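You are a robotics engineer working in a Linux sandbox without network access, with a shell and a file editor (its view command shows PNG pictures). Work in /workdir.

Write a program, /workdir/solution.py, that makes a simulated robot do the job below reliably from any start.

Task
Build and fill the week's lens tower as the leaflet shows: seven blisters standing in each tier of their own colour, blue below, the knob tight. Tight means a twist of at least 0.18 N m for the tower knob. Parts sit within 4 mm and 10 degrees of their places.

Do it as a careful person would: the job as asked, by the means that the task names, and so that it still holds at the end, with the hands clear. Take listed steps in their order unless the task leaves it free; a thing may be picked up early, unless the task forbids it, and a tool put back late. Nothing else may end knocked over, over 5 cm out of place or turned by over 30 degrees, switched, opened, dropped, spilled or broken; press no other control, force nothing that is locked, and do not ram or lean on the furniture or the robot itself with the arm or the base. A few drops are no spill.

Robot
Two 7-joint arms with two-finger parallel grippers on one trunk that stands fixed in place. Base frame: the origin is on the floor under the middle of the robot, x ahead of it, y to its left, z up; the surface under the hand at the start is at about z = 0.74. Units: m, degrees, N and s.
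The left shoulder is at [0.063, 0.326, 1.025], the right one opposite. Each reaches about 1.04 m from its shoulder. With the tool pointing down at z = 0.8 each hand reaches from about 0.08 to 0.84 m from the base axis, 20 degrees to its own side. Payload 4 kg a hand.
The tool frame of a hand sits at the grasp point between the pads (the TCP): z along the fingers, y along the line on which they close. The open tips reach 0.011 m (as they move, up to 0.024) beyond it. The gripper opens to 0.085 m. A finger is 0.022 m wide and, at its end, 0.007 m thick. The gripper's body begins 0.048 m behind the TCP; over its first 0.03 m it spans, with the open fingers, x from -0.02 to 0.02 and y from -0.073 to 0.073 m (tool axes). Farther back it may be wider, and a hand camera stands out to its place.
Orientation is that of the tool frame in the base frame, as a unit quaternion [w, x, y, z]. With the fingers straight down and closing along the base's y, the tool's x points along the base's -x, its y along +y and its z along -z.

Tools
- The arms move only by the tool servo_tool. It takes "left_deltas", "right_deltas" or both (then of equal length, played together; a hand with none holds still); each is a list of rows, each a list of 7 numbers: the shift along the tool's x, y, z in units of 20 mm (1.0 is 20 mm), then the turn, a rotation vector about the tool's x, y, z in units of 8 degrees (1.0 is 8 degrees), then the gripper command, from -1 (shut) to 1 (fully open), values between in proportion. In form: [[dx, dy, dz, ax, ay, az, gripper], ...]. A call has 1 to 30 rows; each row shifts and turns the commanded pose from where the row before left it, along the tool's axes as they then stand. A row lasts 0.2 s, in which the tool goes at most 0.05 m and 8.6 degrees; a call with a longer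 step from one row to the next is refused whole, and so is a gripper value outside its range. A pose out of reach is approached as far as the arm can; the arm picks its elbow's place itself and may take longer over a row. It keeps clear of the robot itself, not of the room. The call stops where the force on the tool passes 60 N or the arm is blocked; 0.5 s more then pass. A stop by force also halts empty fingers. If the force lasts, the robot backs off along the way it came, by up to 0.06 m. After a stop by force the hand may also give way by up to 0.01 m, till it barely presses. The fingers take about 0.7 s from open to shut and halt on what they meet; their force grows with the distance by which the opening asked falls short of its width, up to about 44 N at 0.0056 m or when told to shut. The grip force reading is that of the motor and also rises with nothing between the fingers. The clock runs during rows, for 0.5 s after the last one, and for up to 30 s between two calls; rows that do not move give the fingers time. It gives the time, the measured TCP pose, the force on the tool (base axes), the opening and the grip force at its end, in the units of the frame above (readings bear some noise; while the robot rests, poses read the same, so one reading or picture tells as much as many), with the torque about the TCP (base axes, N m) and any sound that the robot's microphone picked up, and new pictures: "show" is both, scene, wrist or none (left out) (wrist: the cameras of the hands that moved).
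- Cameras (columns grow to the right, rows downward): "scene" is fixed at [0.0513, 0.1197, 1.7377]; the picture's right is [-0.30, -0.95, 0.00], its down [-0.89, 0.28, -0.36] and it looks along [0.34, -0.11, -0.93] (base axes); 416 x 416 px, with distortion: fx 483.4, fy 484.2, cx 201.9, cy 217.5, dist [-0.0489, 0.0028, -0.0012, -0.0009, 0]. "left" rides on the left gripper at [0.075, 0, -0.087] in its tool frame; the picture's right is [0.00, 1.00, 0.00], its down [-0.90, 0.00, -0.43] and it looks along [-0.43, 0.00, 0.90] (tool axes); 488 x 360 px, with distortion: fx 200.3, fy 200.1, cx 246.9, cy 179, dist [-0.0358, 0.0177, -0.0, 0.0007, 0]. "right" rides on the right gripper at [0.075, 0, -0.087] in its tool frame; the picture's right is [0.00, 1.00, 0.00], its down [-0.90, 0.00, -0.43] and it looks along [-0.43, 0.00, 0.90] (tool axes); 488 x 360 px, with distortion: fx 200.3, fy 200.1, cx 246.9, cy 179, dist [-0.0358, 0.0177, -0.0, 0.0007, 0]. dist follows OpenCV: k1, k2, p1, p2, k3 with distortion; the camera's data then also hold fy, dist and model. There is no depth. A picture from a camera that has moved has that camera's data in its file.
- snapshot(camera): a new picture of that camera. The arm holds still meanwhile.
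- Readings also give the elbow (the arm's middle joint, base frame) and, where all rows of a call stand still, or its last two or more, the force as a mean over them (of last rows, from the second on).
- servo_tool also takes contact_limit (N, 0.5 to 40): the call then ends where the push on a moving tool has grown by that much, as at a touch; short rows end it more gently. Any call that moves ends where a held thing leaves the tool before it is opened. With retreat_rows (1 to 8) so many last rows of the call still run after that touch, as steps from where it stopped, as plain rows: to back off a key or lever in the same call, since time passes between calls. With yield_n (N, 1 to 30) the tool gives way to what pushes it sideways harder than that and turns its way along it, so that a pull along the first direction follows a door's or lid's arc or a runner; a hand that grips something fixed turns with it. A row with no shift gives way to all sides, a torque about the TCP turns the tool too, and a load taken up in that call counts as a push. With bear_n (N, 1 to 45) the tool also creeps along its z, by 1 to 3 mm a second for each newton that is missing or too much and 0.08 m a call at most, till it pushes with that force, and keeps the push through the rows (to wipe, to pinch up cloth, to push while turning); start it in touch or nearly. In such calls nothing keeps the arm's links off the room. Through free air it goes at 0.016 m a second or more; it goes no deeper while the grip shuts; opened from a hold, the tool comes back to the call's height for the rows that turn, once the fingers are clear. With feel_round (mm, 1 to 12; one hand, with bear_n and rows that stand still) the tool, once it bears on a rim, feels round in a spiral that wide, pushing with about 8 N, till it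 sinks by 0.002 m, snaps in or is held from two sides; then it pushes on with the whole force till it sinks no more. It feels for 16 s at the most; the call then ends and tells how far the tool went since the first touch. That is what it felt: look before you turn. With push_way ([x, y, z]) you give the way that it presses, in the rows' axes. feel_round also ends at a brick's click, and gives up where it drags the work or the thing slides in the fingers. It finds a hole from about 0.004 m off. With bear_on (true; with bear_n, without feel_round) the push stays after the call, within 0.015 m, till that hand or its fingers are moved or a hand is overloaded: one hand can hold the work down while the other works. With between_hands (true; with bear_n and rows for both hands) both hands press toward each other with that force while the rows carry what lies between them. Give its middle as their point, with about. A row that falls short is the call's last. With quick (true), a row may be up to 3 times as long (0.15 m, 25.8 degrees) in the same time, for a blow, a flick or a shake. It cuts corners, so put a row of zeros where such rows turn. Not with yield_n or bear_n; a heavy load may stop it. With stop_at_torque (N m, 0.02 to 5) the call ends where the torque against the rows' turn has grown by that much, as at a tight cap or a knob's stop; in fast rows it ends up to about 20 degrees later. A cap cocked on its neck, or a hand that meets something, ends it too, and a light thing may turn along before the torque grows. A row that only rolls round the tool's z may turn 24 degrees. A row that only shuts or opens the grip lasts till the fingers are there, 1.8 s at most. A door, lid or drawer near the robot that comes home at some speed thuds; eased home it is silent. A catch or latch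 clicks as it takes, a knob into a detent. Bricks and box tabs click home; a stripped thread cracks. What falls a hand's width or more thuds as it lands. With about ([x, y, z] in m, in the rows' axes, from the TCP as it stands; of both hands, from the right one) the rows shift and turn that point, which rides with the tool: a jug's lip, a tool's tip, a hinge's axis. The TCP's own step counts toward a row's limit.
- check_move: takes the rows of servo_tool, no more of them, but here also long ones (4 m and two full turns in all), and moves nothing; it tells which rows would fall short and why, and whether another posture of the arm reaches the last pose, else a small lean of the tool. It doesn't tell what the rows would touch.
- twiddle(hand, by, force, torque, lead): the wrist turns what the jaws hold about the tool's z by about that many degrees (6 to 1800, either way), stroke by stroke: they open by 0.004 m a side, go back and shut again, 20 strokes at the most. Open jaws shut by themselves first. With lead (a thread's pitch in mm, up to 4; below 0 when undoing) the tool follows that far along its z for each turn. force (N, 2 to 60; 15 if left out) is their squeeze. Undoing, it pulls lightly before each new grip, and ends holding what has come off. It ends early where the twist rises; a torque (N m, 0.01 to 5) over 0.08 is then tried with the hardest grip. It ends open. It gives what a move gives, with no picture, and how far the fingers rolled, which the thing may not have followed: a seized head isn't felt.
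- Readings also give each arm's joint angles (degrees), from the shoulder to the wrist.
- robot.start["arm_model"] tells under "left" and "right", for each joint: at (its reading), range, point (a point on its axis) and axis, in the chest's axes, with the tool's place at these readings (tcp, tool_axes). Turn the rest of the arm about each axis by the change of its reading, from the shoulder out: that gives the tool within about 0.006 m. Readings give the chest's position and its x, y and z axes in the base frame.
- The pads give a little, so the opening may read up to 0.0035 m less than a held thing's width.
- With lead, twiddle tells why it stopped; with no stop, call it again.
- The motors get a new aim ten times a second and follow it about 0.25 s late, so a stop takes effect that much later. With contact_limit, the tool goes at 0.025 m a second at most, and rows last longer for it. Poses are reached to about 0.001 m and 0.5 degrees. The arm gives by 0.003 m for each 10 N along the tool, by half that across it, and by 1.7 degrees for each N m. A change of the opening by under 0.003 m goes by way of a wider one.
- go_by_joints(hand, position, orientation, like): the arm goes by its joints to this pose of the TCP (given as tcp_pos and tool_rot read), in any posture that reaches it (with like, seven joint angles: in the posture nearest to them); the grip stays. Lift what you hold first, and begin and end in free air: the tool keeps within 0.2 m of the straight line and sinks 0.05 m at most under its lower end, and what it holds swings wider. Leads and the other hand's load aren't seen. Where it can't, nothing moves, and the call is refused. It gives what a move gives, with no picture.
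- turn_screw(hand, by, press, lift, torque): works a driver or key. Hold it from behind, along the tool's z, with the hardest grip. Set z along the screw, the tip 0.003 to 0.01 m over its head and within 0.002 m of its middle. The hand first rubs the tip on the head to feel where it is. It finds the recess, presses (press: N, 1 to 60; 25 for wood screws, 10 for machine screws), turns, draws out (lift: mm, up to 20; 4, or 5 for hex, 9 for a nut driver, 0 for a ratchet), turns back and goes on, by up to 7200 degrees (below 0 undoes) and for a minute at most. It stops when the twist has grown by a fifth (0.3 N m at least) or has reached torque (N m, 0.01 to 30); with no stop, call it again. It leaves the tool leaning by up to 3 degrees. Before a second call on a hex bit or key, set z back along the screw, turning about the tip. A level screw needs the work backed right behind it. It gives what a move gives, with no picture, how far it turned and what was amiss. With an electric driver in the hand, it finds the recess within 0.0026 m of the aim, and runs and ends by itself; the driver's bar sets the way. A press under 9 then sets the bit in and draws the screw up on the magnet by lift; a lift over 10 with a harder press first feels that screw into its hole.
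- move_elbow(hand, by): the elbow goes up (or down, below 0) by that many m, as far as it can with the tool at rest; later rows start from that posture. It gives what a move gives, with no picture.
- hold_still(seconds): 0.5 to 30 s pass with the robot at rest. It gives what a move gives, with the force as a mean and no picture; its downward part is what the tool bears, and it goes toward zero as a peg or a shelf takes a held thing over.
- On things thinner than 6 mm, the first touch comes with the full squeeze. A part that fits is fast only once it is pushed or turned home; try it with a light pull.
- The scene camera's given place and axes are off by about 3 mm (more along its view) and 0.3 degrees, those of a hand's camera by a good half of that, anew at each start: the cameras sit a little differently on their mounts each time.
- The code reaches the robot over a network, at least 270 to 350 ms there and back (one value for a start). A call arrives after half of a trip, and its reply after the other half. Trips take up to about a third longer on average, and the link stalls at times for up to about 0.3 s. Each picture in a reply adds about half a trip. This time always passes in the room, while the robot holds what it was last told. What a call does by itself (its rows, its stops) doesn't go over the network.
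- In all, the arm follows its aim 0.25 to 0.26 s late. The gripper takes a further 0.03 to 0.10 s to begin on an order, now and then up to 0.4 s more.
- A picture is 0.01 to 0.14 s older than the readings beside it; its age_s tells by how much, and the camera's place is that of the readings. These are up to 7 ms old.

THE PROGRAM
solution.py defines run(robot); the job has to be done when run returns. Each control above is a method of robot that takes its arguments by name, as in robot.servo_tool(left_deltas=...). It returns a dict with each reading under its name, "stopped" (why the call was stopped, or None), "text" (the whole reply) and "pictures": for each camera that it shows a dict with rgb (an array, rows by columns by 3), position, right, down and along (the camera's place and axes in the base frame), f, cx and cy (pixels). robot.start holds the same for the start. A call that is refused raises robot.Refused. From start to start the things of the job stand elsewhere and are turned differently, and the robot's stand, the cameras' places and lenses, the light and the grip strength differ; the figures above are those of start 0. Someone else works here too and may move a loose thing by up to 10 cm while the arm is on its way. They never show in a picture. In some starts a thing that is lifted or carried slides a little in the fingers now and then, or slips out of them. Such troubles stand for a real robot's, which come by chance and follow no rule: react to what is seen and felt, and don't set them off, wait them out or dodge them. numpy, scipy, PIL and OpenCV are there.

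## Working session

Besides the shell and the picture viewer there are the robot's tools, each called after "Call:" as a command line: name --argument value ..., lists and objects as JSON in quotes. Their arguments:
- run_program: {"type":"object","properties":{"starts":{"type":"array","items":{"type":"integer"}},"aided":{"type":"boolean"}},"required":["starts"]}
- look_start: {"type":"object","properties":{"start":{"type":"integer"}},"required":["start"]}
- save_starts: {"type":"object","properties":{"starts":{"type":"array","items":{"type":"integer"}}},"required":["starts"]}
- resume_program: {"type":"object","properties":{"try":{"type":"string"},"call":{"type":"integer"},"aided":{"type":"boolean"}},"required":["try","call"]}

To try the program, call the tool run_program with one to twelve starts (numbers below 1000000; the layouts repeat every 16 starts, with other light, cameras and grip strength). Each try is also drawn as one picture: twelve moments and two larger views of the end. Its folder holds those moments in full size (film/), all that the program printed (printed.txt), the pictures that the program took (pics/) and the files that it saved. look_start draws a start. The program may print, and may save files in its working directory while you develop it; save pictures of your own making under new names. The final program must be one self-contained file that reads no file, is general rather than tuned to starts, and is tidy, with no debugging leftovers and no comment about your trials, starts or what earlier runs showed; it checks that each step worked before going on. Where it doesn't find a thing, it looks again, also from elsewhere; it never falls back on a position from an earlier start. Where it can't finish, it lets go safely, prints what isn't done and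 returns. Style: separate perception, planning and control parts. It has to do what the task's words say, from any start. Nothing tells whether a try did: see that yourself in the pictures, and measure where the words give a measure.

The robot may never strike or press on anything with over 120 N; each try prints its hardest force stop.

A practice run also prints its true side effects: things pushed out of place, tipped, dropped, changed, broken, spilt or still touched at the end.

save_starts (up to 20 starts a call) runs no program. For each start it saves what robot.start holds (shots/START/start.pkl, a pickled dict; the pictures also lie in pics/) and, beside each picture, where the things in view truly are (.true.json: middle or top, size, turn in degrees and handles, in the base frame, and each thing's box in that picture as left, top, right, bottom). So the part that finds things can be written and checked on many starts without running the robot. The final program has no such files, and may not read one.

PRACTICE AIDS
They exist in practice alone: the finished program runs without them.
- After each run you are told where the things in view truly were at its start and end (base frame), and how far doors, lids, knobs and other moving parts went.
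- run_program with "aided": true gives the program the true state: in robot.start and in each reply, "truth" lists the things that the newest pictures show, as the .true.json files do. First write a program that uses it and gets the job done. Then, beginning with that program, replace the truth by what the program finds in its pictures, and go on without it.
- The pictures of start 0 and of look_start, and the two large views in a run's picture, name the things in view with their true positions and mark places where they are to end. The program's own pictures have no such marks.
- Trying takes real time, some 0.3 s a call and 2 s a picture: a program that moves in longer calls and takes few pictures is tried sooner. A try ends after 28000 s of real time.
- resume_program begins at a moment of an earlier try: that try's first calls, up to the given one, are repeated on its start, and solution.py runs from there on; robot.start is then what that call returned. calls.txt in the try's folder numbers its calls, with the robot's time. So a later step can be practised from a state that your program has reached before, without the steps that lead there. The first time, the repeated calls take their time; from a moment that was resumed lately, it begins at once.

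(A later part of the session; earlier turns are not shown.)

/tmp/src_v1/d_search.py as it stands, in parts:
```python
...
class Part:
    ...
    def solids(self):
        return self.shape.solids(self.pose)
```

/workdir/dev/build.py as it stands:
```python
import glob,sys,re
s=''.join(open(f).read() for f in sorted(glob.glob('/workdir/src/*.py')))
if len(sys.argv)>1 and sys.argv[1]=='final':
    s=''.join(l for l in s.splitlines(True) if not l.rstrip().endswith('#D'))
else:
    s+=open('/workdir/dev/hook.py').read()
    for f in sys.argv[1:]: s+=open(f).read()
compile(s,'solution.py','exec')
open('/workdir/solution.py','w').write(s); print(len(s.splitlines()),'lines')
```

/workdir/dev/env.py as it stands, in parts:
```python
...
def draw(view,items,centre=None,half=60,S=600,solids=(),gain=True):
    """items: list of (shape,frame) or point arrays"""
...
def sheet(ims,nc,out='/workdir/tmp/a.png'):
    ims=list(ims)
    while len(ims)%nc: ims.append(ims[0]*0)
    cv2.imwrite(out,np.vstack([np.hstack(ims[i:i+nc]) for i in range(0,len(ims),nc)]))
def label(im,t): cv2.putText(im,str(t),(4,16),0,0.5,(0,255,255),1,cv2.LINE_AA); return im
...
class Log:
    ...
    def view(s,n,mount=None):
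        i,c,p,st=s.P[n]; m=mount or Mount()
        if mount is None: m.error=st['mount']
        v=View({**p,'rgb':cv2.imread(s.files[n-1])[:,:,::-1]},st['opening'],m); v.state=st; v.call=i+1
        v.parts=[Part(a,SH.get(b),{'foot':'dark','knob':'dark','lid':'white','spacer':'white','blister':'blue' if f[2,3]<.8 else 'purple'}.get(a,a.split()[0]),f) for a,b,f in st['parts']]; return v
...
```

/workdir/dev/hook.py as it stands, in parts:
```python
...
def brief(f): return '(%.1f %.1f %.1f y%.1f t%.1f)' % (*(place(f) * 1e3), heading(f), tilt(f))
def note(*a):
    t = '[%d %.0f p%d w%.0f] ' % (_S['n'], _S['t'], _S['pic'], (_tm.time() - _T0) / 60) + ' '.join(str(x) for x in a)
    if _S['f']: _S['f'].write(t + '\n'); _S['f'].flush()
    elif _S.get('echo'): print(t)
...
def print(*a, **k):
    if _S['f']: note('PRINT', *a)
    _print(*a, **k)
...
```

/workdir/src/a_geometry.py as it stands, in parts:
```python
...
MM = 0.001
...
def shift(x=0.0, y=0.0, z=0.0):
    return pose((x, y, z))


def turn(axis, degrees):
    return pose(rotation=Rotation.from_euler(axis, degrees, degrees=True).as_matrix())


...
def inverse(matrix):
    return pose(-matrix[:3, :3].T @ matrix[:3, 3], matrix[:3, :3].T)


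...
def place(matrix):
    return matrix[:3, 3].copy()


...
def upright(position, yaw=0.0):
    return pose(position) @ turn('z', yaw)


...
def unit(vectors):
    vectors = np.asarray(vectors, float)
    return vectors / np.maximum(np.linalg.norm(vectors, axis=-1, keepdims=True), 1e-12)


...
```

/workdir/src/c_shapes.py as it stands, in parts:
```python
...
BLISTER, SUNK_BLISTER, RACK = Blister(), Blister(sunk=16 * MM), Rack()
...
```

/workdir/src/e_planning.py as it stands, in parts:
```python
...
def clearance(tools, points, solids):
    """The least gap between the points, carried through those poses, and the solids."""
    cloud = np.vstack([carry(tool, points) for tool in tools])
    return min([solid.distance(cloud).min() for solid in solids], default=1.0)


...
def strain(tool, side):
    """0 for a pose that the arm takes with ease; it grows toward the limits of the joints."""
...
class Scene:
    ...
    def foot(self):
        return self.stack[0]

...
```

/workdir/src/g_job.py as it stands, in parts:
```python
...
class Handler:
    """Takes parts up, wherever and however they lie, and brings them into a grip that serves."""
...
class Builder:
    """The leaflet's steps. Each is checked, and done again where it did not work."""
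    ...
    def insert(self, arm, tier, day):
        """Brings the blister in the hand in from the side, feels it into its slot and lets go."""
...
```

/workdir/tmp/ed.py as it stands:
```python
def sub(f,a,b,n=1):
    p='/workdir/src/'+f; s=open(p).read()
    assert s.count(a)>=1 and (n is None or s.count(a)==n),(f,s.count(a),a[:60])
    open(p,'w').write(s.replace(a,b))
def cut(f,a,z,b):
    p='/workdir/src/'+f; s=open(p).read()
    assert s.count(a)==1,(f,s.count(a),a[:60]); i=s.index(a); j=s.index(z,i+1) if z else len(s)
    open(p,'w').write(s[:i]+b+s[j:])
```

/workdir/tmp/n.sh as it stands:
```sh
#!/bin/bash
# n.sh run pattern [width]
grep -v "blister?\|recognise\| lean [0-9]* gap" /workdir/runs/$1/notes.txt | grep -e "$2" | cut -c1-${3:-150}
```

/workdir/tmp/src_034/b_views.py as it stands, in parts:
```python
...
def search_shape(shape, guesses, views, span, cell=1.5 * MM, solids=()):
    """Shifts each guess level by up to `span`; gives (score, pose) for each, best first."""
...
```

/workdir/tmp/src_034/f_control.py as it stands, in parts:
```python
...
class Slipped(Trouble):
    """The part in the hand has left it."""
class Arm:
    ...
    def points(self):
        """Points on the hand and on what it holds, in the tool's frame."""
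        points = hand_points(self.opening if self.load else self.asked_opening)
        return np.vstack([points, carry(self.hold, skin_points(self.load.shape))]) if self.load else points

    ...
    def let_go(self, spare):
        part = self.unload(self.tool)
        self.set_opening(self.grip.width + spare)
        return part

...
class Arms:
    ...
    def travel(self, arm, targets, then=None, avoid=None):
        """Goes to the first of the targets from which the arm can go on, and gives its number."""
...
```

```bash
cd /workdir; tmp/n.sh 035_start144 '.' 170 | grep -v 'standing?\|tower\|label\|fallen?'
```

```text
[15 343 p4 w5]    TRUE lies [373. -19. 752.] yaw 150.0 tilt 90 err [ 0.2 -0.1  0. ]
[15 343 p4 w5] find again blue blister [373. -19. 763.] 3 ('(361.4 -38.9 752.0 y142.6 t90.0)', False)
[17 351 p4 w5] grip blue blister right rank 2.4 w 28 lean 90 (374.1 -17.6 772.6 y-120.8 t180.0)
[20 357 p4 w5] closed 28.2 [0.6 0.8 0.2] [ 0.5 -0.4 -0.4]
[25 373 p4 w5] put down blue blister False (544.9 148.5 752.0 y-120.0 t90.0) False [-1.   0.5  0.2] [ 0.1 -1.4  1.7]
[38 399 p7 w6]    TRUE lies [524. 161. 752.] yaw -120.0 tilt 90 err [-0.1 -1.  -0. ]
[38 399 p7 w6] find again blue blister [525. 160. 763.] 3 ('(543.8 148.6 752.0 y30.5 t90.0)', False)
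[43 420 p7 w6] grip blue blister right rank 1 w 28 lean 40 (517.5 163.6 772.5 y150.3 t130.0)
[47 427 p7 w6] closed 27.7 [-0.3  0.9  0.2] [-0.1 -0.2  0.1]
[52 440 p7 w6] put down blue blister True (465.0 250.0 748.0 y-150.0 t0.0) True [-0.8 -0.6 -0.6] [0.6 0.  0.4]
[55 443 p7 w6] check right hand would fall short: row 5, 6, 7, 8, 9, 10, 11, 12, 13, 14, 15, 16, 17, 18, 19, 20, 21, 22, 23, 24, 25, 26, 27, 28, 29, 30 (row 5: joint 4 at
[56 443 p7 w6] check right hand would fall short: row 18 (row 18: joint 7 at its end (1 is at the shoulder); short by 0.0 m and 4.0 degrees; another posture of the arm re
[56 443 p7 w6] no way right 0 (462.0 251.5 844.1 y30.0 t172.0)
[59 447 p8 w7] refit blister share 0.77 [-3.3  3.8  0. ] (461.7 253.8 748.0 y30.4 t0.0)
[62 450 p9 w7] refit blister share 0.94 [ 2.7 -4.8 -0. ] (464.4 249.0 748.0 y-149.7 t0.0)
[63 450 p9 w7] check right hand would fall short: row 6, 7, 8, 9, 10, 11, 12, 13, 14, 15, 16, 17, 18, 19, 20, 21, 22, 23, 24, 25, 26, 27, 28, 29, 30 (row 6: joint 4 at it
[64 450 p9 w7] check right hand would fall short: row 17 (row 17: joint 7 at its end (1 is at the shoulder); short by 0.001 m and 3.0 degrees; another posture of the arm 
[64 450 p9 w7] no way right 0 (461.4 250.4 844.1 y30.3 t172.0)
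[67 455 p10 w7] refit blister share 0.98 [-2.8  5.1  0. ] (461.6 254.1 748.0 y29.7 t0.0)
[70 458 p11 w7] refit blister share 0.90 [ 2.5 -4.7 -0. ] (464.1 249.4 748.0 y-150.1 t0.0)
[71 458 p11 w7] check right hand would fall short: row 6, 7, 8, 9, 10, 11, 12, 13, 14, 15, 16, 17, 18, 19, 20, 21, 22, 23, 24, 25, 26, 27, 28, 29, 30 (row 6: joint 4 at i
[72 458 p11 w7] check right hand would fall short: row 17 (row 17: joint 7 at its end (1 is at the shoulder); short by 0.001 m and 5.0 degrees; another posture of the arm
[72 458 p11 w7] no way right 0 (461.1 250.9 844.1 y29.9 t172.0)
[75 463 p12 w7] refit blister share 0.81 [-2.8  4.3  0. ] (461.3 253.6 748.0 y32.3 t0.0)
[78 466 p13 w7] refit blister share 0.99 [ 3.1 -4.   0. ] (464.4 249.6 748.0 y-150.7 t0.0)
[78 466 p13 w7] PRINT the blue blister could not be picked up
[87 489 p15 w7] refit blister share 0.94 [0.2 0.8 0. ] (375.7 163.9 752.0 y1.4 t0.0)
[87 489 p15 w7] grip blue blister left rank 0 w 2 lean 8 (377.6 161.2 808.1 y-178.6 t172.0)
[90 494 p15 w7] closed 2.4 [-0.2  1.6  0. ] [-0.4 -0.2 -1. ]
[94 502 p16 w7]    TRUE hold blue blister [-1.4 -0.5  1.1] z 802 {'yaw': -129.0, 'tilt': 0}
[101 514 p16 w8] insert 2 True [-1.3  0.5  0.5] F [-0.2 -0.6  1.2]
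[106 520 p17 w8] PRINT enough
[109 526 p17 w8] end cpu 20
```

```bash
cd /workdir; grep -n "def refit_blister" -B48 -A22 src/d_search.py; python - <<'E'
import sys; sys.path.insert(0,'/workdir/dev')
from env import *
L=Log('035_start144'); print(len(L.files),L.files[:2]); c=np.array([.464,.25,.771])
sheet([label(draw(L.view(n),[[c]],c,60,400),n) for n in (8,9,10)],3)
E
```

```text
142-    note('recognise', type(shape).__name__, len(views), 'score %.2f share %.2f' % (score, fit.share), brief(fit.pose))  #D
143-    return (score * fit.share, fit) if fit.share > 0.5 else None
144-
145-
146-def find_round(shape, colour, views, others=(), count=1):
147-    """The poses of the `count` best round parts of that shape and colour that the views show."""
148-    small = shape.radius < 0.03
149-    likeness = spacer_likeness if shape is SPACER else lambda plan: disc_likeness(plan, colour, shape.radius)
150-    height = MAT_TOP + {SPACER: 0.020, KNOB: 0.008, LID: 0.004}.get(shape, 0.016)
151-    solids = [solid for other in others for solid in other.solids()]
152-    places = likely_places(views, height, likeness, 1.8 * shape.radius, count + (4 if small else 1),
153-                           solids, 0.5 * shape.radius)
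154-    found = [result for result in (recognise_at(shape, at, views, solids) for at in places) if result]
155-    return [fit.pose for _, fit in sorted(found, key=lambda result: -result[0])[:count]]
156-
157-
158-def find_leaflet(views, foot):
159-    guesses = [upright((foot[0, 3] + 0.18, foot[1, 3], TABLE_TOP + 4 * MM), yaw) for yaw in np.arange(-24, 25, 2)]
160-    guess = search_shape(LEAFLET, guesses, views, 0.12, 5 * MM)[0][1]
161-    fit = fit_level(LEAFLET, guess, views)
162-    return fit.pose if fit.share > 0.5 else None
163-
164-
165-def find_blisters(colour, views, others):
166-    """The poses of the blisters of that colour that stand in their racks."""
167-    solids = [solid for other in others for solid in other.solids()]
168-    places = likely_places(views, RACK_FLOOR + 0.032, lambda plan: blister_likeness(plan, colour),
169-                           30 * MM, 12, solids, 0.012)
170-    found = []
171-    while places and len(found) < DAYS:
172-        at = places.pop(0)
173-        near = nearest_views(views, at, 3)
174-        if not near or any(np.hypot(*(other[:2, 3] - at)) < 0.025 for other in found):
175-            continue
176-        for yaws in ((0, 180), np.arange(15, 360, 15)):
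177-            guesses = [upright((*at, RACK_FLOOR), yaw) for yaw in yaws]
178-            score, guess = search_shape(SUNK_BLISTER, guesses, near, 12 * MM, solids=solids)[0]
179-            if score < 0.25:
180-                break
181-            fit = fit_level(SUNK_BLISTER, guess, near, solids)
182-            note('blister?', colour, 'score %.2f share %.2f' % (score, fit.share), brief(fit.pose))  #D
183-            if score > 0.5 and fit.share > 0.5:
184-                found.append(fit.pose)
185-                places = [carry(fit.pose, (0, y, 0))[:2] for y in (-RACK_PITCH, RACK_PITCH)] + places
186-                break
187-    return found
188-
189-
190:def refit_blister(frame, view):
191-    """The pose of a standing blister close to where it was, whichever way it faces; or None."""
192-    guess = search_shape(SUNK_BLISTER, [frame, frame @ turn('z', 180)], [view], 7 * MM, MM)[0][1]
193-    fit = fit_level(SUNK_BLISTER, guess, [view])
194-    note('refit blister share %.2f' % fit.share, (place(fit.pose) - place(frame)) * 1e3, brief(fit.pose))  #D
195-    return fit.pose if fit.share > 0.5 else None
196-
197-
198-def label_contrast(view, frame, colour):
199-    """How much paler the label of a blister in its slot is than the band above: 1, or 0 with none."""
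200-    across = np.array([-12, -11, -10, -9, 9, 10, 11, 12])
201-    label, band = (np.array(list(product(xs, [-BLISTER.half_depth / MM], zs))) * MM
202-                   for xs, zs in ((np.arange(-11, 12, 2), np.arange(19, 26)), (across, np.arange(31, 43))))
203-    label, band = (np.log(np.maximum(view.at(view.project(carry(frame, points))[None])[0].mean(0), 0) + 0.04)
204-                   for points in (label, band))
205-    return float((band - label) @ {'blue': (-1, 0, 1), 'purple': (0.9, -1.8, 0.9)}[colour])
206-
207-
208-def fit_on_post(shape, frame, view, solids):
209-    """Fits a part that should sit on the post at `frame`, leaving its height free."""
210-    if shape.radius < 0.03:
211-        return fit_shape(shape, frame, [view], (0.4 * MM, 0.4 * MM, 4 * MM, 1e-3, 1e-3, 1e-3), solids, (6, 4, 2, 1.5))
212-    yaws, spin = (np.arange(-24, 25, 4), 5) if isinstance(shape, Tier) else ([0], 1e-3)
18 ['/workdir/runs/035_start144/pics/211_right.png', '/workdir/runs/035_start144/pics/217_right.png']
```

View /workdir/tmp/a.png

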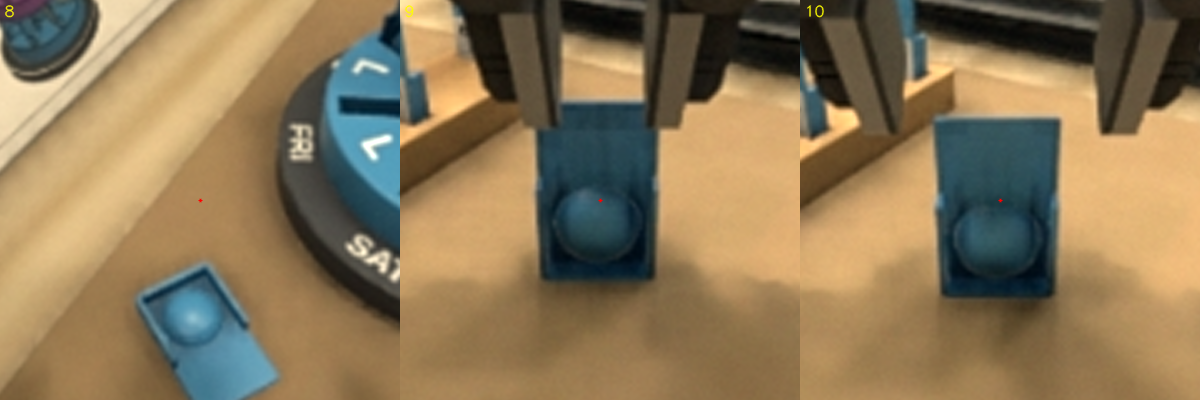

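```bash
cd /workdir; python - <<'E'
import sys; sys.path.insert(0,'/workdir/tmp')
from ed import *
sub('d_search.py','''    """The pose of a standing blister close to where it was, whichever way it faces; or None."""
    guess = search_shape(SUNK_BLISTER, [frame, frame @ turn('z', 180)], [view], 7 * MM, MM)[0][1]
''','''    """The pose of a standing blister close to where it was; or None. Only a side view tells how it faces."""
    from_the_side = abs(unit(view.eye - place(frame)) @ frame[:3, 1]) < 0.25
    guesses = [frame] + [frame @ turn('z', 180)] * bool(from_the_side)
    guess = search_shape(SUNK_BLISTER, guesses, [view], 7 * MM, MM)[0][1]
''')
E
cat > dev/cramp.py <<'E'

# development: lets each blister fall in a cramped place or over the deck; forces pushes and off-centre grips
_K = {'rng': None}
_steps = Builder.steps
def _steps2(self):
    robot = self.arms.both[0].robot; s = _steps(self)
    r = _K['rng'] = np.random.default_rng(int(abs(robot.start['left_tcp_pos'][0]) * 1e4 + robot.start['left_joint angles'][0] * 10) % 99991 + 11)
    return s[:3] if r.random() < 0.6 else [s[0], s[1], s[3], s[4], s[5]]
Builder.steps = _steps2
_insert = Builder.insert
def _insert2(self, arm, tier, day):
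    r = _K['rng']; part = arm.load
    if day < 1 or getattr(part, 'dropped', 0): return _insert(self, arm, tier, day)
    part.dropped = 1; foot = place(self.scene.foot.pose); T = []; S = self.scene.solids()
    part.force = r.choice(['push', 'aside', 'none'], p=[0.35, 0.25, 0.4])
    for _ in range(300):
        at = foot + (r.uniform(-0.12, -0.02), arm.side * r.uniform(0.05, 0.15), r.uniform(0.025, 0.06))
        t = upright(at, r.uniform(0, 360)) @ turn('x', r.choice([-1, 1]) * r.uniform(14, 28)) @ turn('y', r.uniform(-20, 20)) @ inverse(arm.hold)
        if strain(t, arm.side) < 0.3 and clearance([t, shift(z=0.04) @ t, shift(z=0.08) @ t], arm.points(), S) > 0.016: T.append(t)
        if len(T) > 5: break
    self.arms.travel(arm, T, None, (place(tier.pose), 0.095))
    note('DROP cramped', day, part.force, brief(arm.tool @ arm.hold))
    arm.let_go(0.02)
    raise Slipped('test drop')
Builder.insert = _insert2
_rank = Handler.rank_grips
def _rank2(self, arm, part, grips):
    options = _rank(self, arm, part, grips); force = getattr(part, 'force', None)
    if force and not part.resting:
        part.force = None
        if force == 'push': return []
        rare = [o for o in options if round(o[1].rank, 2) in (2.4, 2.62, 2.9, 3.12)][:8]
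        if force == 'aside' and rare: return [rare[int(_K['rng'].integers(len(rare)))]] + options
    return options
Handler.rank_grips = _rank2
_CAP[:] = [800, 1800]
E
python dev/build.py dev/cramp.py
```

```text
2634 lines
```

Call:
run_program --starts '[151,152,153,154,155,156,157,158]' --aided true

```text
start 151: the program ran to its end; ended at 1312 s after 697 calls; force stops 0; side effects: none; picture: runs/036_start151/film.png
truly, at the start (base frame, m): tower foot middle [0.471, 0.05, 0.829], turned -90.0 degrees; blue tier middle [0.511, 0.227, 0.765], turned -70.0 degrees; spacer ring middle [0.484, 0.343, 0.761], turned 141.0 degrees; blue lens blister middle [0.376, 0.165, 0.775], turned 0.0 degrees; blue lens blister middle [0.376, 0.217, 0.775], turned 0.0 degrees; blue lens blister middle [0.376, 0.269, 0.775], turned 0.0 degrees; blue lens blister middle [0.376, 0.321, 0.775], turned 0.0 degrees; blue lens blister middle [0.296, 0.191, 0.775], turned 0.0 degrees; blue lens blister middle [0.296, 0.243, 0.775], turned 0.0 degrees; blue lens blister middle [0.296, 0.295, 0.775], turned 0.0 degrees; purple tier middle [0.496, -0.118, 0.765], turned -90.0 degrees; spacer ring middle [0.268, -0.282, 0.757], turned -19.0 degrees; purple lens blister middle [0.376, -0.065, 0.775], turned -180.0 degrees; purple lens blister middle [0.376, -0.117, 0.775], turned -180.0 degrees; purple lens blister middle [0.376, -0.169, 0.775], turned -180.0 degrees; purple lens blister middle [0.376, -0.221, 0.775], turned -180.0 degrees
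truly, at the end (base frame, m): tower foot middle [0.471, 0.05, 0.829], turned -90.0 degrees; blue tier middle [0.471, 0.05, 0.781], turned -92.0 degrees; spacer ring middle [0.484, 0.343, 0.761], turned 141.0 degrees; blue lens blister middle [0.507, 0.032, 0.791], turned -28.0 degrees; blue lens blister middle [0.479, 0.011, 0.791], turned -79.0 degrees; blue lens blister middle [0.445, 0.019, 0.791], turned -130.0 degrees; blue lens blister middle [0.431, 0.051, 0.791], turned 178.0 degrees; blue lens blister middle [0.447, 0.082, 0.791], turned 126.0 degrees; blue lens blister middle [0.482, 0.088, 0.791], turned 75.0 degrees; blue lens blister middle [0.509, 0.066, 0.791], turned 24.0 degrees; purple tier middle [0.496, -0.118, 0.765], turned -90.0 degrees; spacer ring middle [0.268, -0.282, 0.757], turned -19.0 degrees; purple lens blister middle [0.376, -0.065, 0.775], turned -180.0 degrees; purple lens blister middle [0.376, -0.117, 0.775], turned -180.0 degrees; purple lens blister middle [0.376, -0.169, 0.775], turned -180.0 degrees; purple lens blister middle [0.296, -0.091, 0.775], turned -180.0 degrees
test drop
there is no room to grip the blue blister
test drop
the blue blister slipped out of the left hand
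test drop
there is no room to grip the blue blister
test drop
there is no room to grip the blue blister
test drop
the blue blister slipped out of the left hand
test drop
The tower is built and filled, and the knob is tight.

start 152: the program ran to its end; ended at 1226 s after 673 calls; force stops 0; side effects: none; picture: runs/036_start152/film.png
truly, at the start (base frame, m): tower foot middle [0.571, 0.05, 0.829], turned -90.0 degrees; blue tier middle [0.596, 0.218, 0.765], turned -90.0 degrees; spacer ring middle [0.683, 0.317, 0.757], turned 13.0 degrees; blue lens blister middle [0.476, 0.165, 0.775], turned 0.0 degrees; blue lens blister middle [0.476, 0.217, 0.775], turned 0.0 degrees; blue lens blister middle [0.476, 0.269, 0.775], turned 0.0 degrees; blue lens blister middle [0.476, 0.321, 0.775], turned 0.0 degrees; blue lens blister middle [0.396, 0.191, 0.775], turned 0.0 degrees; blue lens blister middle [0.396, 0.243, 0.775], turned 0.0 degrees; blue lens blister middle [0.396, 0.295, 0.775], turned 0.0 degrees; purple tier middle [0.596, -0.118, 0.765], turned -90.0 degrees; spacer ring middle [0.384, -0.243, 0.761], turned -178.0 degrees; purple lens blister middle [0.476, -0.065, 0.775], turned -180.0 degrees; purple lens blister middle [0.476, -0.117, 0.775], turned -180.0 degrees; purple lens blister middle [0.476, -0.169, 0.775], turned -180.0 degrees; purple lens blister middle [0.476, -0.221, 0.775], turned -180.0 degrees
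truly, at the end (base frame, m): tower foot middle [0.571, 0.051, 0.829], turned -90.0 degrees; blue tier middle [0.571, 0.051, 0.781], turned -90.0 degrees; spacer ring middle [0.683, 0.317, 0.757], turned 13.0 degrees; blue lens blister middle [0.606, 0.034, 0.791], turned -26.0 degrees; blue lens blister middle [0.579, 0.012, 0.791], turned -76.0 degrees; blue lens blister middle [0.546, 0.02, 0.791], turned -128.0 degrees; blue lens blister middle [0.53, 0.051, 0.791], turned -180.0 degrees; blue lens blister middle [0.545, 0.082, 0.791], turned 128.0 degrees; blue lens blister middle [0.58, 0.09, 0.791], turned 78.0 degrees; blue lens blister middle [0.606, 0.069, 0.791], turned 26.0 degrees; purple tier middle [0.596, -0.118, 0.765], turned -90.0 degrees; spacer ring middle [0.384, -0.243, 0.761], turned -178.0 degrees; purple lens blister middle [0.476, -0.065, 0.775], turned -180.0 degrees; purple lens blister middle [0.476, -0.117, 0.775], turned -180.0 degrees; purple lens blister middle [0.476, -0.169, 0.775], turned -180.0 degrees; purple lens blister middle [0.476, -0.221, 0.775], turned -180.0 degrees
test drop
test drop
test drop
test drop
test drop
test drop
there is no room to grip the blue blister
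The tower is built and filled, and the knob is tight.

start 153: the program ran to its end; ended at 1169 s after 622 calls; force stops 0; side effects: none; picture: runs/036_start153/film.png
truly, at the start (base frame, m): tower foot middle [0.456, -0.038, 0.829], turned 2.0 degrees; blue tier middle [0.496, 0.118, 0.765], turned -90.0 degrees; spacer ring middle [0.579, 0.23, 0.759], turned 125.0 degrees; blue lens blister middle [0.376, 0.065, 0.775], turned 0.0 degrees; blue lens blister middle [0.376, 0.117, 0.775], turned 0.0 degrees; blue lens blister middle [0.376, 0.169, 0.775], turned 0.0 degrees; blue lens blister middle [0.376, 0.221, 0.775], turned 0.0 degrees; blue lens blister middle [0.296, 0.091, 0.775], turned 0.0 degrees; blue lens blister middle [0.296, 0.143, 0.775], turned 0.0 degrees; blue lens blister middle [0.296, 0.195, 0.775], turned 0.0 degrees; purple tier middle [0.496, -0.218, 0.765], turned -90.0 degrees; spacer ring middle [0.403, -0.426, 0.753], turned -75.0 degrees; purple lens blister middle [0.376, -0.165, 0.775], turned -180.0 degrees; purple lens blister middle [0.376, -0.217, 0.775], turned -180.0 degrees; purple lens blister middle [0.376, -0.269, 0.775], turned -180.0 degrees; purple lens blister middle [0.376, -0.321, 0.775], turned -180.0 degrees
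truly, at the end (base frame, m): tower foot middle [0.456, -0.038, 0.829], turned 2.0 degrees; blue tier middle [0.456, -0.038, 0.781], turned -101.0 degrees; spacer ring middle [0.579, 0.23, 0.759], turned 125.0 degrees; blue lens blister middle [0.495, -0.027, 0.791], turned 15.0 degrees; blue lens blister middle [0.489, -0.061, 0.791], turned -37.0 degrees; blue lens blister middle [0.458, -0.078, 0.791], turned -89.0 degrees; blue lens blister middle [0.426, -0.064, 0.791], turned -140.0 degrees; blue lens blister middle [0.417, -0.03, 0.791], turned 169.0 degrees; blue lens blister middle [0.439, -0.002, 0.791], turned 118.0 degrees; blue lens blister middle [0.473, -0.001, 0.791], turned 66.0 degrees; purple tier middle [0.496, -0.218, 0.765], turned -90.0 degrees; spacer ring middle [0.403, -0.426, 0.753], turned -75.0 degrees; purple lens blister middle [0.376, -0.165, 0.775], turned -180.0 degrees; purple lens blister middle [0.376, -0.217, 0.775], turned -180.0 degrees; purple lens blister middle [0.376, -0.269, 0.775], turned -180.0 degrees; purple lens blister middle [0.376, -0.321, 0.775], turned -180.0 degrees
test drop
test drop
test drop
there is no room to grip the blue blister
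test drop
test drop
test drop
The tower is built and filled, and the knob is tight.

start 154: the program ran to its end; ended at 1168 s after 613 calls; force stops 0; side effects: none; picture: runs/036_start154/film.png
truly, at the start (base frame, m): tower foot middle [0.471, 0.05, 0.829], turned -90.0 degrees; blue tier middle [0.483, 0.236, 0.765], turned -84.0 degrees; spacer ring middle [0.549, 0.34, 0.761], turned -63.0 degrees; blue lens blister middle [0.376, 0.165, 0.775], turned 0.0 degrees; blue lens blister middle [0.376, 0.217, 0.775], turned 0.0 degrees; blue lens blister middle [0.376, 0.269, 0.775], turned 0.0 degrees; blue lens blister middle [0.376, 0.321, 0.775], turned 0.0 degrees; blue lens blister middle [0.296, 0.191, 0.775], turned 0.0 degrees; blue lens blister middle [0.296, 0.243, 0.775], turned 0.0 degrees; blue lens blister middle [0.296, 0.295, 0.775], turned 0.0 degrees; purple tier middle [0.496, -0.118, 0.765], turned -90.0 degrees; spacer ring middle [0.518, -0.375, 0.753], turned -81.0 degrees; purple lens blister middle [0.376, -0.065, 0.775], turned -180.0 degrees; purple lens blister middle [0.376, -0.117, 0.775], turned -180.0 degrees; purple lens blister middle [0.376, -0.169, 0.775], turned -180.0 degrees; purple lens blister middle [0.376, -0.221, 0.775], turned -180.0 degrees
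truly, at the end (base frame, m): tower foot middle [0.471, 0.05, 0.829], turned -90.0 degrees; blue tier middle [0.471, 0.05, 0.781], turned -90.0 degrees; spacer ring middle [0.549, 0.34, 0.761], turned -63.0 degrees; blue lens blister middle [0.507, 0.033, 0.791], turned -26.0 degrees; blue lens blister middle [0.48, 0.011, 0.791], turned -77.0 degrees; blue lens blister middle [0.447, 0.019, 0.791], turned -129.0 degrees; blue lens blister middle [0.431, 0.05, 0.791], turned 179.0 degrees; blue lens blister middle [0.446, 0.082, 0.791], turned 128.0 degrees; blue lens blister middle [0.481, 0.089, 0.791], turned 77.0 degrees; blue lens blister middle [0.507, 0.067, 0.791], turned 26.0 degrees; purple tier middle [0.496, -0.118, 0.765], turned -90.0 degrees; spacer ring middle [0.518, -0.375, 0.753], turned -81.0 degrees; purple lens blister middle [0.376, -0.065, 0.775], turned -180.0 degrees; purple lens blister middle [0.376, -0.117, 0.775], turned -180.0 degrees; purple lens blister middle [0.376, -0.169, 0.775], turned -180.0 degrees; purple lens blister middle [0.296, -0.091, 0.775], turned -180.0 degrees
test drop
test drop
there is no room to grip the blue blister
test drop
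test drop
test drop
test drop
The tower is built and filled, and the knob is tight.

start 155: the program ran to its end; ended at 1095 s after 590 calls; force stops 0; side effects: none; picture: runs/036_start155/film.png
truly, at the start (base frame, m): tower foot middle [0.594, -0.054, 0.829], turned 13.0 degrees; blue tier middle [0.596, 0.118, 0.765], turned -90.0 degrees; spacer ring middle [0.656, 0.216, 0.761], turned -172.0 degrees; blue lens blister middle [0.476, 0.065, 0.775], turned 0.0 degrees; blue lens blister middle [0.476, 0.117, 0.775], turned 0.0 degrees; blue lens blister middle [0.476, 0.169, 0.775], turned 0.0 degrees; blue lens blister middle [0.476, 0.221, 0.775], turned 0.0 degrees; blue lens blister middle [0.396, 0.091, 0.775], turned 0.0 degrees; blue lens blister middle [0.396, 0.143, 0.775], turned 0.0 degrees; blue lens blister middle [0.396, 0.195, 0.775], turned 0.0 degrees; purple tier middle [0.685, -0.375, 0.763], turned -156.0 degrees; spacer ring middle [0.384, -0.408, 0.753], turned -123.0 degrees; purple lens blister middle [0.476, -0.165, 0.775], turned -180.0 degrees; purple lens blister middle [0.476, -0.217, 0.775], turned -180.0 degrees; purple lens blister middle [0.476, -0.269, 0.775], turned -180.0 degrees; purple lens blister middle [0.476, -0.321, 0.775], turned -180.0 degrees
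truly, at the end (base frame, m): tower foot middle [0.593, -0.053, 0.829], turned 13.0 degrees; blue tier middle [0.594, -0.053, 0.781], turned -39.0 degrees; spacer ring middle [0.656, 0.216, 0.761], turned -172.0 degrees; blue lens blister middle [0.63, -0.036, 0.791], turned 25.0 degrees; blue lens blister middle [0.629, -0.071, 0.791], turned -27.0 degrees; blue lens blister middle [0.601, -0.092, 0.791], turned -78.0 degrees; blue lens blister middle [0.568, -0.084, 0.791], turned -129.0 degrees; blue lens blister middle [0.553, -0.052, 0.791], turned 178.0 degrees; blue lens blister middle [0.569, -0.021, 0.791], turned 128.0 degrees; blue lens blister middle [0.603, -0.014, 0.791], turned 76.0 degrees; purple tier middle [0.685, -0.375, 0.763], turned -156.0 degrees; spacer ring middle [0.384, -0.408, 0.753], turned -123.0 degrees; purple lens blister middle [0.476, -0.165, 0.775], turned -180.0 degrees; purple lens blister middle [0.476, -0.217, 0.775], turned -180.0 degrees; purple lens blister middle [0.476, -0.269, 0.775], turned -180.0 degrees; purple lens blister middle [0.476, -0.321, 0.775], turned -180.0 degrees
the left arm finds no way
test drop
test drop
test drop
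the blue blister slipped out of the left hand
test drop
test drop
The tower is built and filled, and the knob is tight.

start 156: the program ran to its end; ended at 1490 s after 798 calls; force stops 0; side effects: none; picture: runs/036_start156/film.png
truly, at the start (base frame, m): tower foot middle [0.521, 0.05, 0.829], turned -90.0 degrees; blue tier middle [0.555, 0.216, 0.765], turned -63.0 degrees; spacer ring middle [0.305, 0.331, 0.761], turned 99.0 degrees; blue lens blister middle [0.426, 0.165, 0.775], turned 0.0 degrees; blue lens blister middle [0.426, 0.217, 0.775], turned 0.0 degrees; blue lens blister middle [0.426, 0.269, 0.775], turned 0.0 degrees; blue lens blister middle [0.426, 0.321, 0.775], turned 0.0 degrees; blue lens blister middle [0.346, 0.191, 0.775], turned 0.0 degrees; blue lens blister middle [0.346, 0.243, 0.775], turned 0.0 degrees; blue lens blister middle [0.346, 0.295, 0.775], turned 0.0 degrees; purple tier middle [0.546, -0.118, 0.765], turned -90.0 degrees; spacer ring middle [0.301, -0.219, 0.761], turned -166.0 degrees; purple lens blister middle [0.426, -0.065, 0.775], turned 180.0 degrees; purple lens blister middle [0.426, -0.117, 0.775], turned 180.0 degrees; purple lens blister middle [0.426, -0.169, 0.775], turned 180.0 degrees; purple lens blister middle [0.426, -0.221, 0.775], turned 180.0 degrees
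truly, at the end (base frame, m): tower foot middle [0.521, 0.05, 0.829], turned -90.0 degrees; blue tier middle [0.521, 0.051, 0.781], turned -89.0 degrees; spacer ring middle [0.305, 0.331, 0.761], turned 99.0 degrees; blue lens blister middle [0.426, 0.165, 0.775], turned 0.0 degrees; purple tier middle [0.521, 0.05, 0.841], turned -92.0 degrees; spacer ring middle [0.521, 0.051, 0.811], turned -92.0 degrees; purple lens blister middle [0.482, 0.052, 0.851], turned 178.0 degrees; purple lens blister middle [0.532, 0.089, 0.851], turned 75.0 degrees; purple lens blister middle [0.502, -0.056, 0.762], turned 6.0 degrees; purple lens blister middle [0.557, 0.032, 0.851], turned -27.0 degrees; purple lens blister middle [0.529, 0.011, 0.851], turned -79.0 degrees; purple lens blister middle [0.495, 0.02, 0.851], turned -130.0 degrees; dust cover middle [0.356, 0.05, 0.756], turned -90.0 degrees; tower knob middle [0.428, -0.311, 0.75], turned 69.0 degrees; brown work board middle [0.456, 0.05, 0.752], turned -90.0 degrees; leaflet middle [0.773, 0.091, 0.873], turned -90.0 degrees
test drop
there is no room to grip the purple blister
the purple blister slipped out of the right hand
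test drop
test drop
test drop
there is no room to grip the purple blister
there is no room to grip the purple blister
the purple blister slipped out of the right hand
test drop
there is no room to grip the purple blister
test drop
 call
    if _S['n'] > _CAP[0] or _tm.time() - _T0 > _CAP[1]: raise RuntimeError('dev cap')
                                                        ^^^^^^^^^^^^^^^^^^^^^^^^^^^^^
RuntimeError: dev cap

start 157: the program ran to its end; ended at 1524 s after 758 calls; force stops 0; side effects: none; picture: runs/036_start157/film.png
truly, at the start (base frame, m): tower foot middle [0.521, 0.05, 0.829], turned -90.0 degrees; blue tier middle [0.56, 0.227, 0.765], turned -5.0 degrees; spacer ring middle [0.494, 0.322, 0.761], turned 15.0 degrees; blue lens blister middle [0.426, 0.165, 0.775], turned 0.0 degrees; blue lens blister middle [0.426, 0.217, 0.775], turned 0.0 degrees; blue lens blister middle [0.426, 0.269, 0.775], turned 0.0 degrees; blue lens blister middle [0.426, 0.321, 0.775], turned 0.0 degrees; blue lens blister middle [0.346, 0.191, 0.775], turned 0.0 degrees; blue lens blister middle [0.346, 0.243, 0.775], turned 0.0 degrees; blue lens blister middle [0.346, 0.295, 0.775], turned 0.0 degrees; purple tier middle [0.546, -0.118, 0.765], turned -90.0 degrees; spacer ring middle [0.517, -0.227, 0.761], turned 24.0 degrees; purple lens blister middle [0.426, -0.065, 0.775], turned -180.0 degrees; purple lens blister middle [0.426, -0.117, 0.775], turned -180.0 degrees; purple lens blister middle [0.426, -0.169, 0.775], turned -180.0 degrees; purple lens blister middle [0.426, -0.221, 0.775], turned -180.0 degrees
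truly, at the end (base frame, m): tower foot middle [0.521, 0.05, 0.829], turned -90.0 degrees; blue tier middle [0.521, 0.05, 0.781], turned -38.0 degrees; spacer ring middle [0.494, 0.322, 0.761], turned 15.0 degrees; blue lens blister middle [0.426, 0.165, 0.775], turned 0.0 degrees; blue lens blister middle [0.426, 0.217, 0.775], turned 0.0 degrees; blue lens blister middle [0.426, 0.269, 0.775], turned 0.0 degrees; blue lens blister middle [0.426, 0.321, 0.775], turned 0.0 degrees; blue lens blister middle [0.346, 0.191, 0.775], turned 0.0 degrees; blue lens blister middle [0.346, 0.243, 0.775], turned 0.0 degrees; blue lens blister middle [0.346, 0.295, 0.775], turned 0.0 degrees; purple tier middle [0.521, 0.051, 0.841], turned -87.0 degrees; purple lens blister middle [0.481, 0.049, 0.851], turned -177.0 degrees; purple lens blister middle [0.495, 0.08, 0.851], turned 131.0 degrees; purple lens blister middle [0.528, 0.09, 0.851], turned 80.0 degrees; purple lens blister middle [0.433, -0.221, 0.778], turned 180.0 degrees; purple lens blister middle [0.557, 0.035, 0.851], turned -23.0 degrees
test drop
there is no room to grip the purple blister
test drop
there is no room to grip the purple blister
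test drop
test drop
there is no room to grip the purple blister
the purple blister slipped out of the right hand
test drop
there is no room to grip the purple blister
the purple blister slipped out of the right hand
 call
    if _S['n'] > _CAP[0] or _tm.time() - _T0 > _CAP[1]: raise RuntimeError('dev cap')
                                                        ^^^^^^^^^^^^^^^^^^^^^^^^^^^^^
RuntimeError: dev cap

start 158: the program ran to its end; ended at 1404 s after 771 calls; force stops 0; side effects: none; picture: runs/036_start158/film.png
truly, at the start (base frame, m): tower foot middle [0.521, 0.05, 0.829], turned -90.0 degrees; blue tier middle [0.569, 0.204, 0.765], turned -9.0 degrees; spacer ring middle [0.7, 0.308, 0.753], turned -74.0 degrees; blue lens blister middle [0.426, 0.165, 0.775], turned 0.0 degrees; blue lens blister middle [0.426, 0.217, 0.775], turned 0.0 degrees; blue lens blister middle [0.426, 0.269, 0.775], turned 0.0 degrees; blue lens blister middle [0.426, 0.321, 0.775], turned 0.0 degrees; blue lens blister middle [0.346, 0.191, 0.775], turned 0.0 degrees; blue lens blister middle [0.346, 0.243, 0.775], turned 0.0 degrees; blue lens blister middle [0.346, 0.295, 0.775], turned 0.0 degrees; purple tier middle [0.546, -0.118, 0.765], turned -90.0 degrees; spacer ring middle [0.707, -0.267, 0.753], turned 95.0 degrees; purple lens blister middle [0.426, -0.065, 0.775], turned 180.0 degrees; purple lens blister middle [0.426, -0.117, 0.775], turned 180.0 degrees; purple lens blister middle [0.426, -0.169, 0.775], turned 180.0 degrees; purple lens blister middle [0.426, -0.221, 0.775], turned 180.0 degrees
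truly, at the end (base frame, m): tower foot middle [0.521, 0.05, 0.829], turned -90.0 degrees; blue tier middle [0.521, 0.05, 0.781], turned -38.0 degrees; spacer ring middle [0.7, 0.308, 0.753], turned -74.0 degrees; blue lens blister middle [0.557, 0.033, 0.791], turned -25.0 degrees; blue lens blister middle [0.53, 0.011, 0.791], turned -77.0 degrees; blue lens blister middle [0.496, 0.018, 0.791], turned -129.0 degrees; blue lens blister middle [0.481, 0.05, 0.791], turned -180.0 degrees; blue lens blister middle [0.496, 0.082, 0.791], turned 129.0 degrees; blue lens blister middle [0.53, 0.089, 0.791], turned 77.0 degrees; blue lens blister middle [0.557, 0.068, 0.791], turned 26.0 degrees; purple tier middle [0.546, -0.118, 0.765], turned -90.0 degrees; spacer ring middle [0.707, -0.267, 0.753], turned 95.0 degrees; purple lens blister middle [0.426, -0.065, 0.775], turned 180.0 degrees; purple lens blister middle [0.426, -0.117, 0.775], turned 180.0 degrees; purple lens blister middle [0.426, -0.169, 0.775], turned 180.0 degrees; purple lens blister middle [0.426, -0.221, 0.775], turned 180.0 degrees
the blue tier slipped out of the left hand
the blue blister slipped out of the left hand
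test drop
test drop
there is no room to grip the blue blister
test drop
test drop
the blue blister slipped out of the left hand
test drop
the blue blister slipped out of the left hand
test drop
The tower is built and filled, and the knob is tight.
```

```bash
cd /workdir; for s in 151 152 153 154 156 157 158; do echo == $s; tmp/n.sh 036_start$s 'push\|TRUE lies\|touched' 175 | grep -v DROP | grep -B1 -A1 'push\|touched' | grep -v '^--' | sed 's/ w[0-9]*\]/]/; s/err.*//' | cut -c1-150; done
```

```text
== 151
[174 298 p37]    TRUE lies [398. 131. 752.] yaw 77.0 tilt 90 
[181 318 p37] push down [-1.1  0.   0.4] [-1.   0.7  1.4]
[183 322 p37] pushed [-29.4  -5.9   0. ] (439.1 138.2 772.3 y-78.8 t180.0) (406.2 131.4 774.4 y-78.8 t179.6) [-0.6 -0.2 -0.1] [368.5 124.2 752. ]
[193 337 p40]    TRUE lies [371. 128. 752.] yaw 75.0 tilt 90 
[310 579 p54]    TRUE lies [284. 116. 762.] yaw 176.0 tilt 90 
[314 594 p54] touched [-0.6  0.   0.8] [-0.2 -0.4  1.2]
[349 656 p59]    TRUE lies [491. 146. 771.] yaw 43.0 tilt 0 
[396 739 p67]    TRUE lies [470. 203. 762.] yaw -11.0 tilt 90 
[400 755 p67] push down [-0.6 -0.6  0.6] [-1.2  0.3  1. ]
[402 758 p67] pushed [ -2.9 -14.7   0. ] (475.5 231.2 772.3 y-101.3 t180.0) (471.2 211.2 773.9 y-101.4 t179.7) [-0.2  0.1  0. ] [466.7 187.1 761.8]
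[412 773 p70]    TRUE lies [470. 196. 762.] yaw -15.0 tilt 90 
[476 896 p78]    TRUE lies [372.  86. 752.] yaw -13.0 tilt 90 
[480 916 p78] push down [0.3 0.3 0.2] [ 0.   0.5 -0.7]
[482 920 p78] pushed [-2.9 14.7  0. ] (379.1 46.6 772.3 y11.2 t180.0) (375.4 63.1 774.8 y11.1 t179.8) [ 0.1 -0.5 -0.6] [368.8  98.6 752. ]
[492 934 p81]    TRUE lies [372.  87. 752.] yaw -13.0 tilt 90 
[592 1129 p99]    TRUE lies [343. 154. 762.] yaw 117.0 tilt 90 
[596 1141 p99] touched [-0.1 -0.3  0.7] [-0.2 -0.7  0.9]
[651 1233 p107]    TRUE lies [296. 296. 775.] yaw 0.0 tilt 0 
== 152
[261 456 p48]    TRUE lies [584. 252. 762.] yaw 112.0 tilt 90 
[265 467 p48] touched [-1.8  1.   1.2] [ 0.3 -0.7  0. ]
[319 563 p56]    TRUE lies [535. 173. 762.] yaw -50.0 tilt 90 
[351 627 p59]    TRUE lies [570. 266. 762.] yaw 5.0 tilt 90 
[355 639 p59] touched [-0.5  1.1  0.8] [ 0.  -0.5  1.2]
[413 740 p67]    TRUE lies [571. 164. 762.] yaw -18.0 tilt 90 
[593 1061 p93]    TRUE lies [511. 202. 762.] yaw 65.0 tilt 90 
[598 1091 p93] push down [ 0.1 -1.4  0.3] [ 0.2  0.2 -0.1]
[600 1094 p93] pushed [-2.9 14.7  0. ] (518.5 164.7 772.3 y-168.8 t180.0) (514.5 181.5 773.6 y-169.0 t179.8) [ 0.3 -0.3 -0.7] [508.1 216.7 761.8]
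[611 1112 p96]    TRUE lies [507. 217. 762.] yaw 70.0 tilt 90 
[634 1152 p99]    TRUE lies [583. 221. 762.] yaw 68.0 tilt 90 
[638 1164 p99] touched [-0.3  0.9  1. ] [0.  0.6 1. ]
== 153
[298 524 p56]    TRUE lies [411.  65. 762.] yaw -143.0 tilt 76 
[303 551 p56] push down [ 0.3 -0.1 -0.5] [ 0.6  0.5 -0.5]
[305 555 p56] pushed [ -2.9 -14.7   0. ] (417.9 107.1 772.9 y-11.3 t180.0) (414.4 89.1 773.6 y-11.4 t180.0) [0.2 0.  0.8] [406.8  51.2 762.3]
[315 570 p59]    TRUE lies [410.  56. 762.] yaw -127.0 tilt 71 
[523 1002 p88]    TRUE lies [465.  84. 762.] yaw 53.0 tilt 90 
[527 1016 p88] touched [-0.5 -0.3  0.8] [-0.3  0.5  1.2]
[583 1102 p96]    TRUE lies [330.  93. 771.] yaw 29.0 tilt 61 
== 154
[225 402 p45]    TRUE lies [440. 185. 762.] yaw -32.0 tilt 90 
[230 420 p45] push down [0.4 0.3 0.4] [-0.5  0.   0.6]
[232 423 p45] pushed [ -2.9 -14.7   0. ] (443.3 203.1 772.3 y-101.3 t180.0) (439.5 185.1 773.8 y-101.3 t179.9) [-0.4 -0.3 -0.2] [436.5 168.8 761.8]
[242 437 p48]    TRUE lies [437. 170. 762.] yaw -62.0 tilt 90 
== 156
[95 153 p23]    TRUE lies [ 301. -219.  761.] yaw -166.0 tilt 0 
[249 453 p50] push down [ 1.  -0.6 -1. ] [-0.4 -0.4  0.5]
[251 457 p50] pushed [-14.7  -2.9   0. ] (589.9 -31.2 772.3 y146.2 t180.0) (572.4 -36.1 773.5 y146.5 t179.8) [ 1.5 -0.4  2.7] [536.  -41.9 752. ]
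[448 818 p79]    TRUE lies [428. -19. 752.] yaw -1.0 tilt 90 
[530 963 p90]    TRUE lies [479. -79. 752.] yaw 9.0 tilt 90 
[534 983 p90] push down [-1.7  1.  -1.5] [ 0.  -0.3  0.8]
[536 986 p90] pushed [ -2.9 -14.7   0. ] (486.5 -43.8 774.3 y78.7 t165.0) (482.0 -60.9 774.5 y78.6 t164.7) [ 0.2 -0.1 -0.1] [476.5 -94.4 752. ]
[546 1000 p93]    TRUE lies [476. -90. 752.] yaw 1.0 tilt 90 
[581 1064 p99]    TRUE lies [ 476. -107.  752.] yaw -2.0 tilt 90 
[586 1086 p99] push down [ 0.3  0.3 -1.2] [ 0.3 -0.4  0.5]
[588 1088 p99] pushed [ 2.9 14.7  0. ] (469.2 -143.2 772.3 y168.8 t180.0) (470.7 -135.9 773.0 y169.0 t179.7) [0.7 1.3 2.3] [479.2 -93.1 752. ]
[599 1106 p102]    TRUE lies [ 476. -107.  752.] yaw -1.0 tilt 90 
[705 1302 p118]    TRUE lies [452. -89. 765.] yaw 79.0 tilt 121 
[710 1329 p118] push down [ 0.4 -0.1 -0.6] [-0.3  0.1  0.7]
[712 1333 p118] pushed [-8.3 12.5  0. ] (475.3 -122.0 771.3 y168.8 t180.0) (468.1 -108.6 771.1 y168.5 t179.8) [0.1 0.1 0.7] [444.7 -76.2 764. ]
[722 1347 p121]    TRUE lies [452. -85. 765.] yaw 89.0 tilt 125 
== 157
[180 338 p36] push down [ 0.6  0.8 -1.5] [-0.3  0.   0.4]
[182 341 p36] pushed [-14.7   2.9   0. ] (482.9 -43.8 772.3 y78.7 t180.0) (468.4 -40.0 770.7 y78.7 t179.8) [0.1 1.  0.3] [428.9 -33.1 761.8]
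[287 553 p50] push down [ 0.3  1.  -1.4] [-1.2 -0.7  1. ]
[289 556 p50] pushed [14.7 -2.9  0. ] (480.5 -37.9 772.3 y78.7 t180.0) (500.5 -39.8 771.3 y78.8 t179.8) [-0.2 -0.4  0.4] [522.6 -46.3 761.8]
[392 756 p64]    TRUE lies [470. -66. 762.] yaw -9.0 tilt 90 
[477 908 p75]    TRUE lies [430.  36. 752.] yaw 171.0 tilt 90 
[483 926 p75] touched [1.4 0.  1.2] [-0.1  1.   0.2]
[498 953 p78]    TRUE lies [432.  46. 752.] yaw 172.0 tilt 90 
[534 1028 p84]    TRUE lies [435.  67. 752.] yaw 171.0 tilt 90 
[542 1064 p84] push down [ 0.5 -0.6  0.3] [0.1 0.5 1.8]
[544 1068 p84] pushed [ 2.9 14.7  0. ] (423.1 23.4 774.3 y33.7 t165.0) (426.4 38.8 776.7 y33.7 t165.0) [0.8 0.4 2.3] [437.2  81.2 752. ]
[554 1086 p87]    TRUE lies [437.  75. 752.] yaw 171.0 tilt 90 
[662 1318 p102]    TRUE lies [499. -54. 752.] yaw 155.0 tilt 90 
[668 1345 p102] push down [ 0.1 -0.7 -1.2] [ 0.1 -0.5  0.5]
[670 1348 p102] pushed [14.7 -2.9  0. ] (467.6 -47.0 772.3 y78.7 t180.0) (484.1 -51.6 773.4 y78.8 t179.9) [-0.3 -0.1  2.6] [513.7 -56.2 752. ]
[681 1367 p105]    TRUE lies [507. -57. 752.] yaw 156.0 tilt 90 
== 158
[277 474 p55]    TRUE lies [423.  83. 755.] yaw 10.0 tilt 89 
[283 502 p55] push down [-0.8 -0.3  0.5] [ 0.  -0.2  0.3]
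[285 505 p55] pushed [ -2.9 -14.7   0. ] (430.7 124.6 772.3 y-11.3 t180.0) (427.5 110.6 773.9 y-11.4 t179.7) [-0.2 -0.4  0.1] [419.2  66.8 756. ]
[295 520 p58]    TRUE lies [422.  76. 756.] yaw 9.0 tilt 90 
[299 530 p58] touched [ 0.3 -0.4  0.4] [-0.5 -0.3  1.5]
[317 560 p61]    TRUE lies [556. 252. 752.] yaw 0.0 tilt 90 
```

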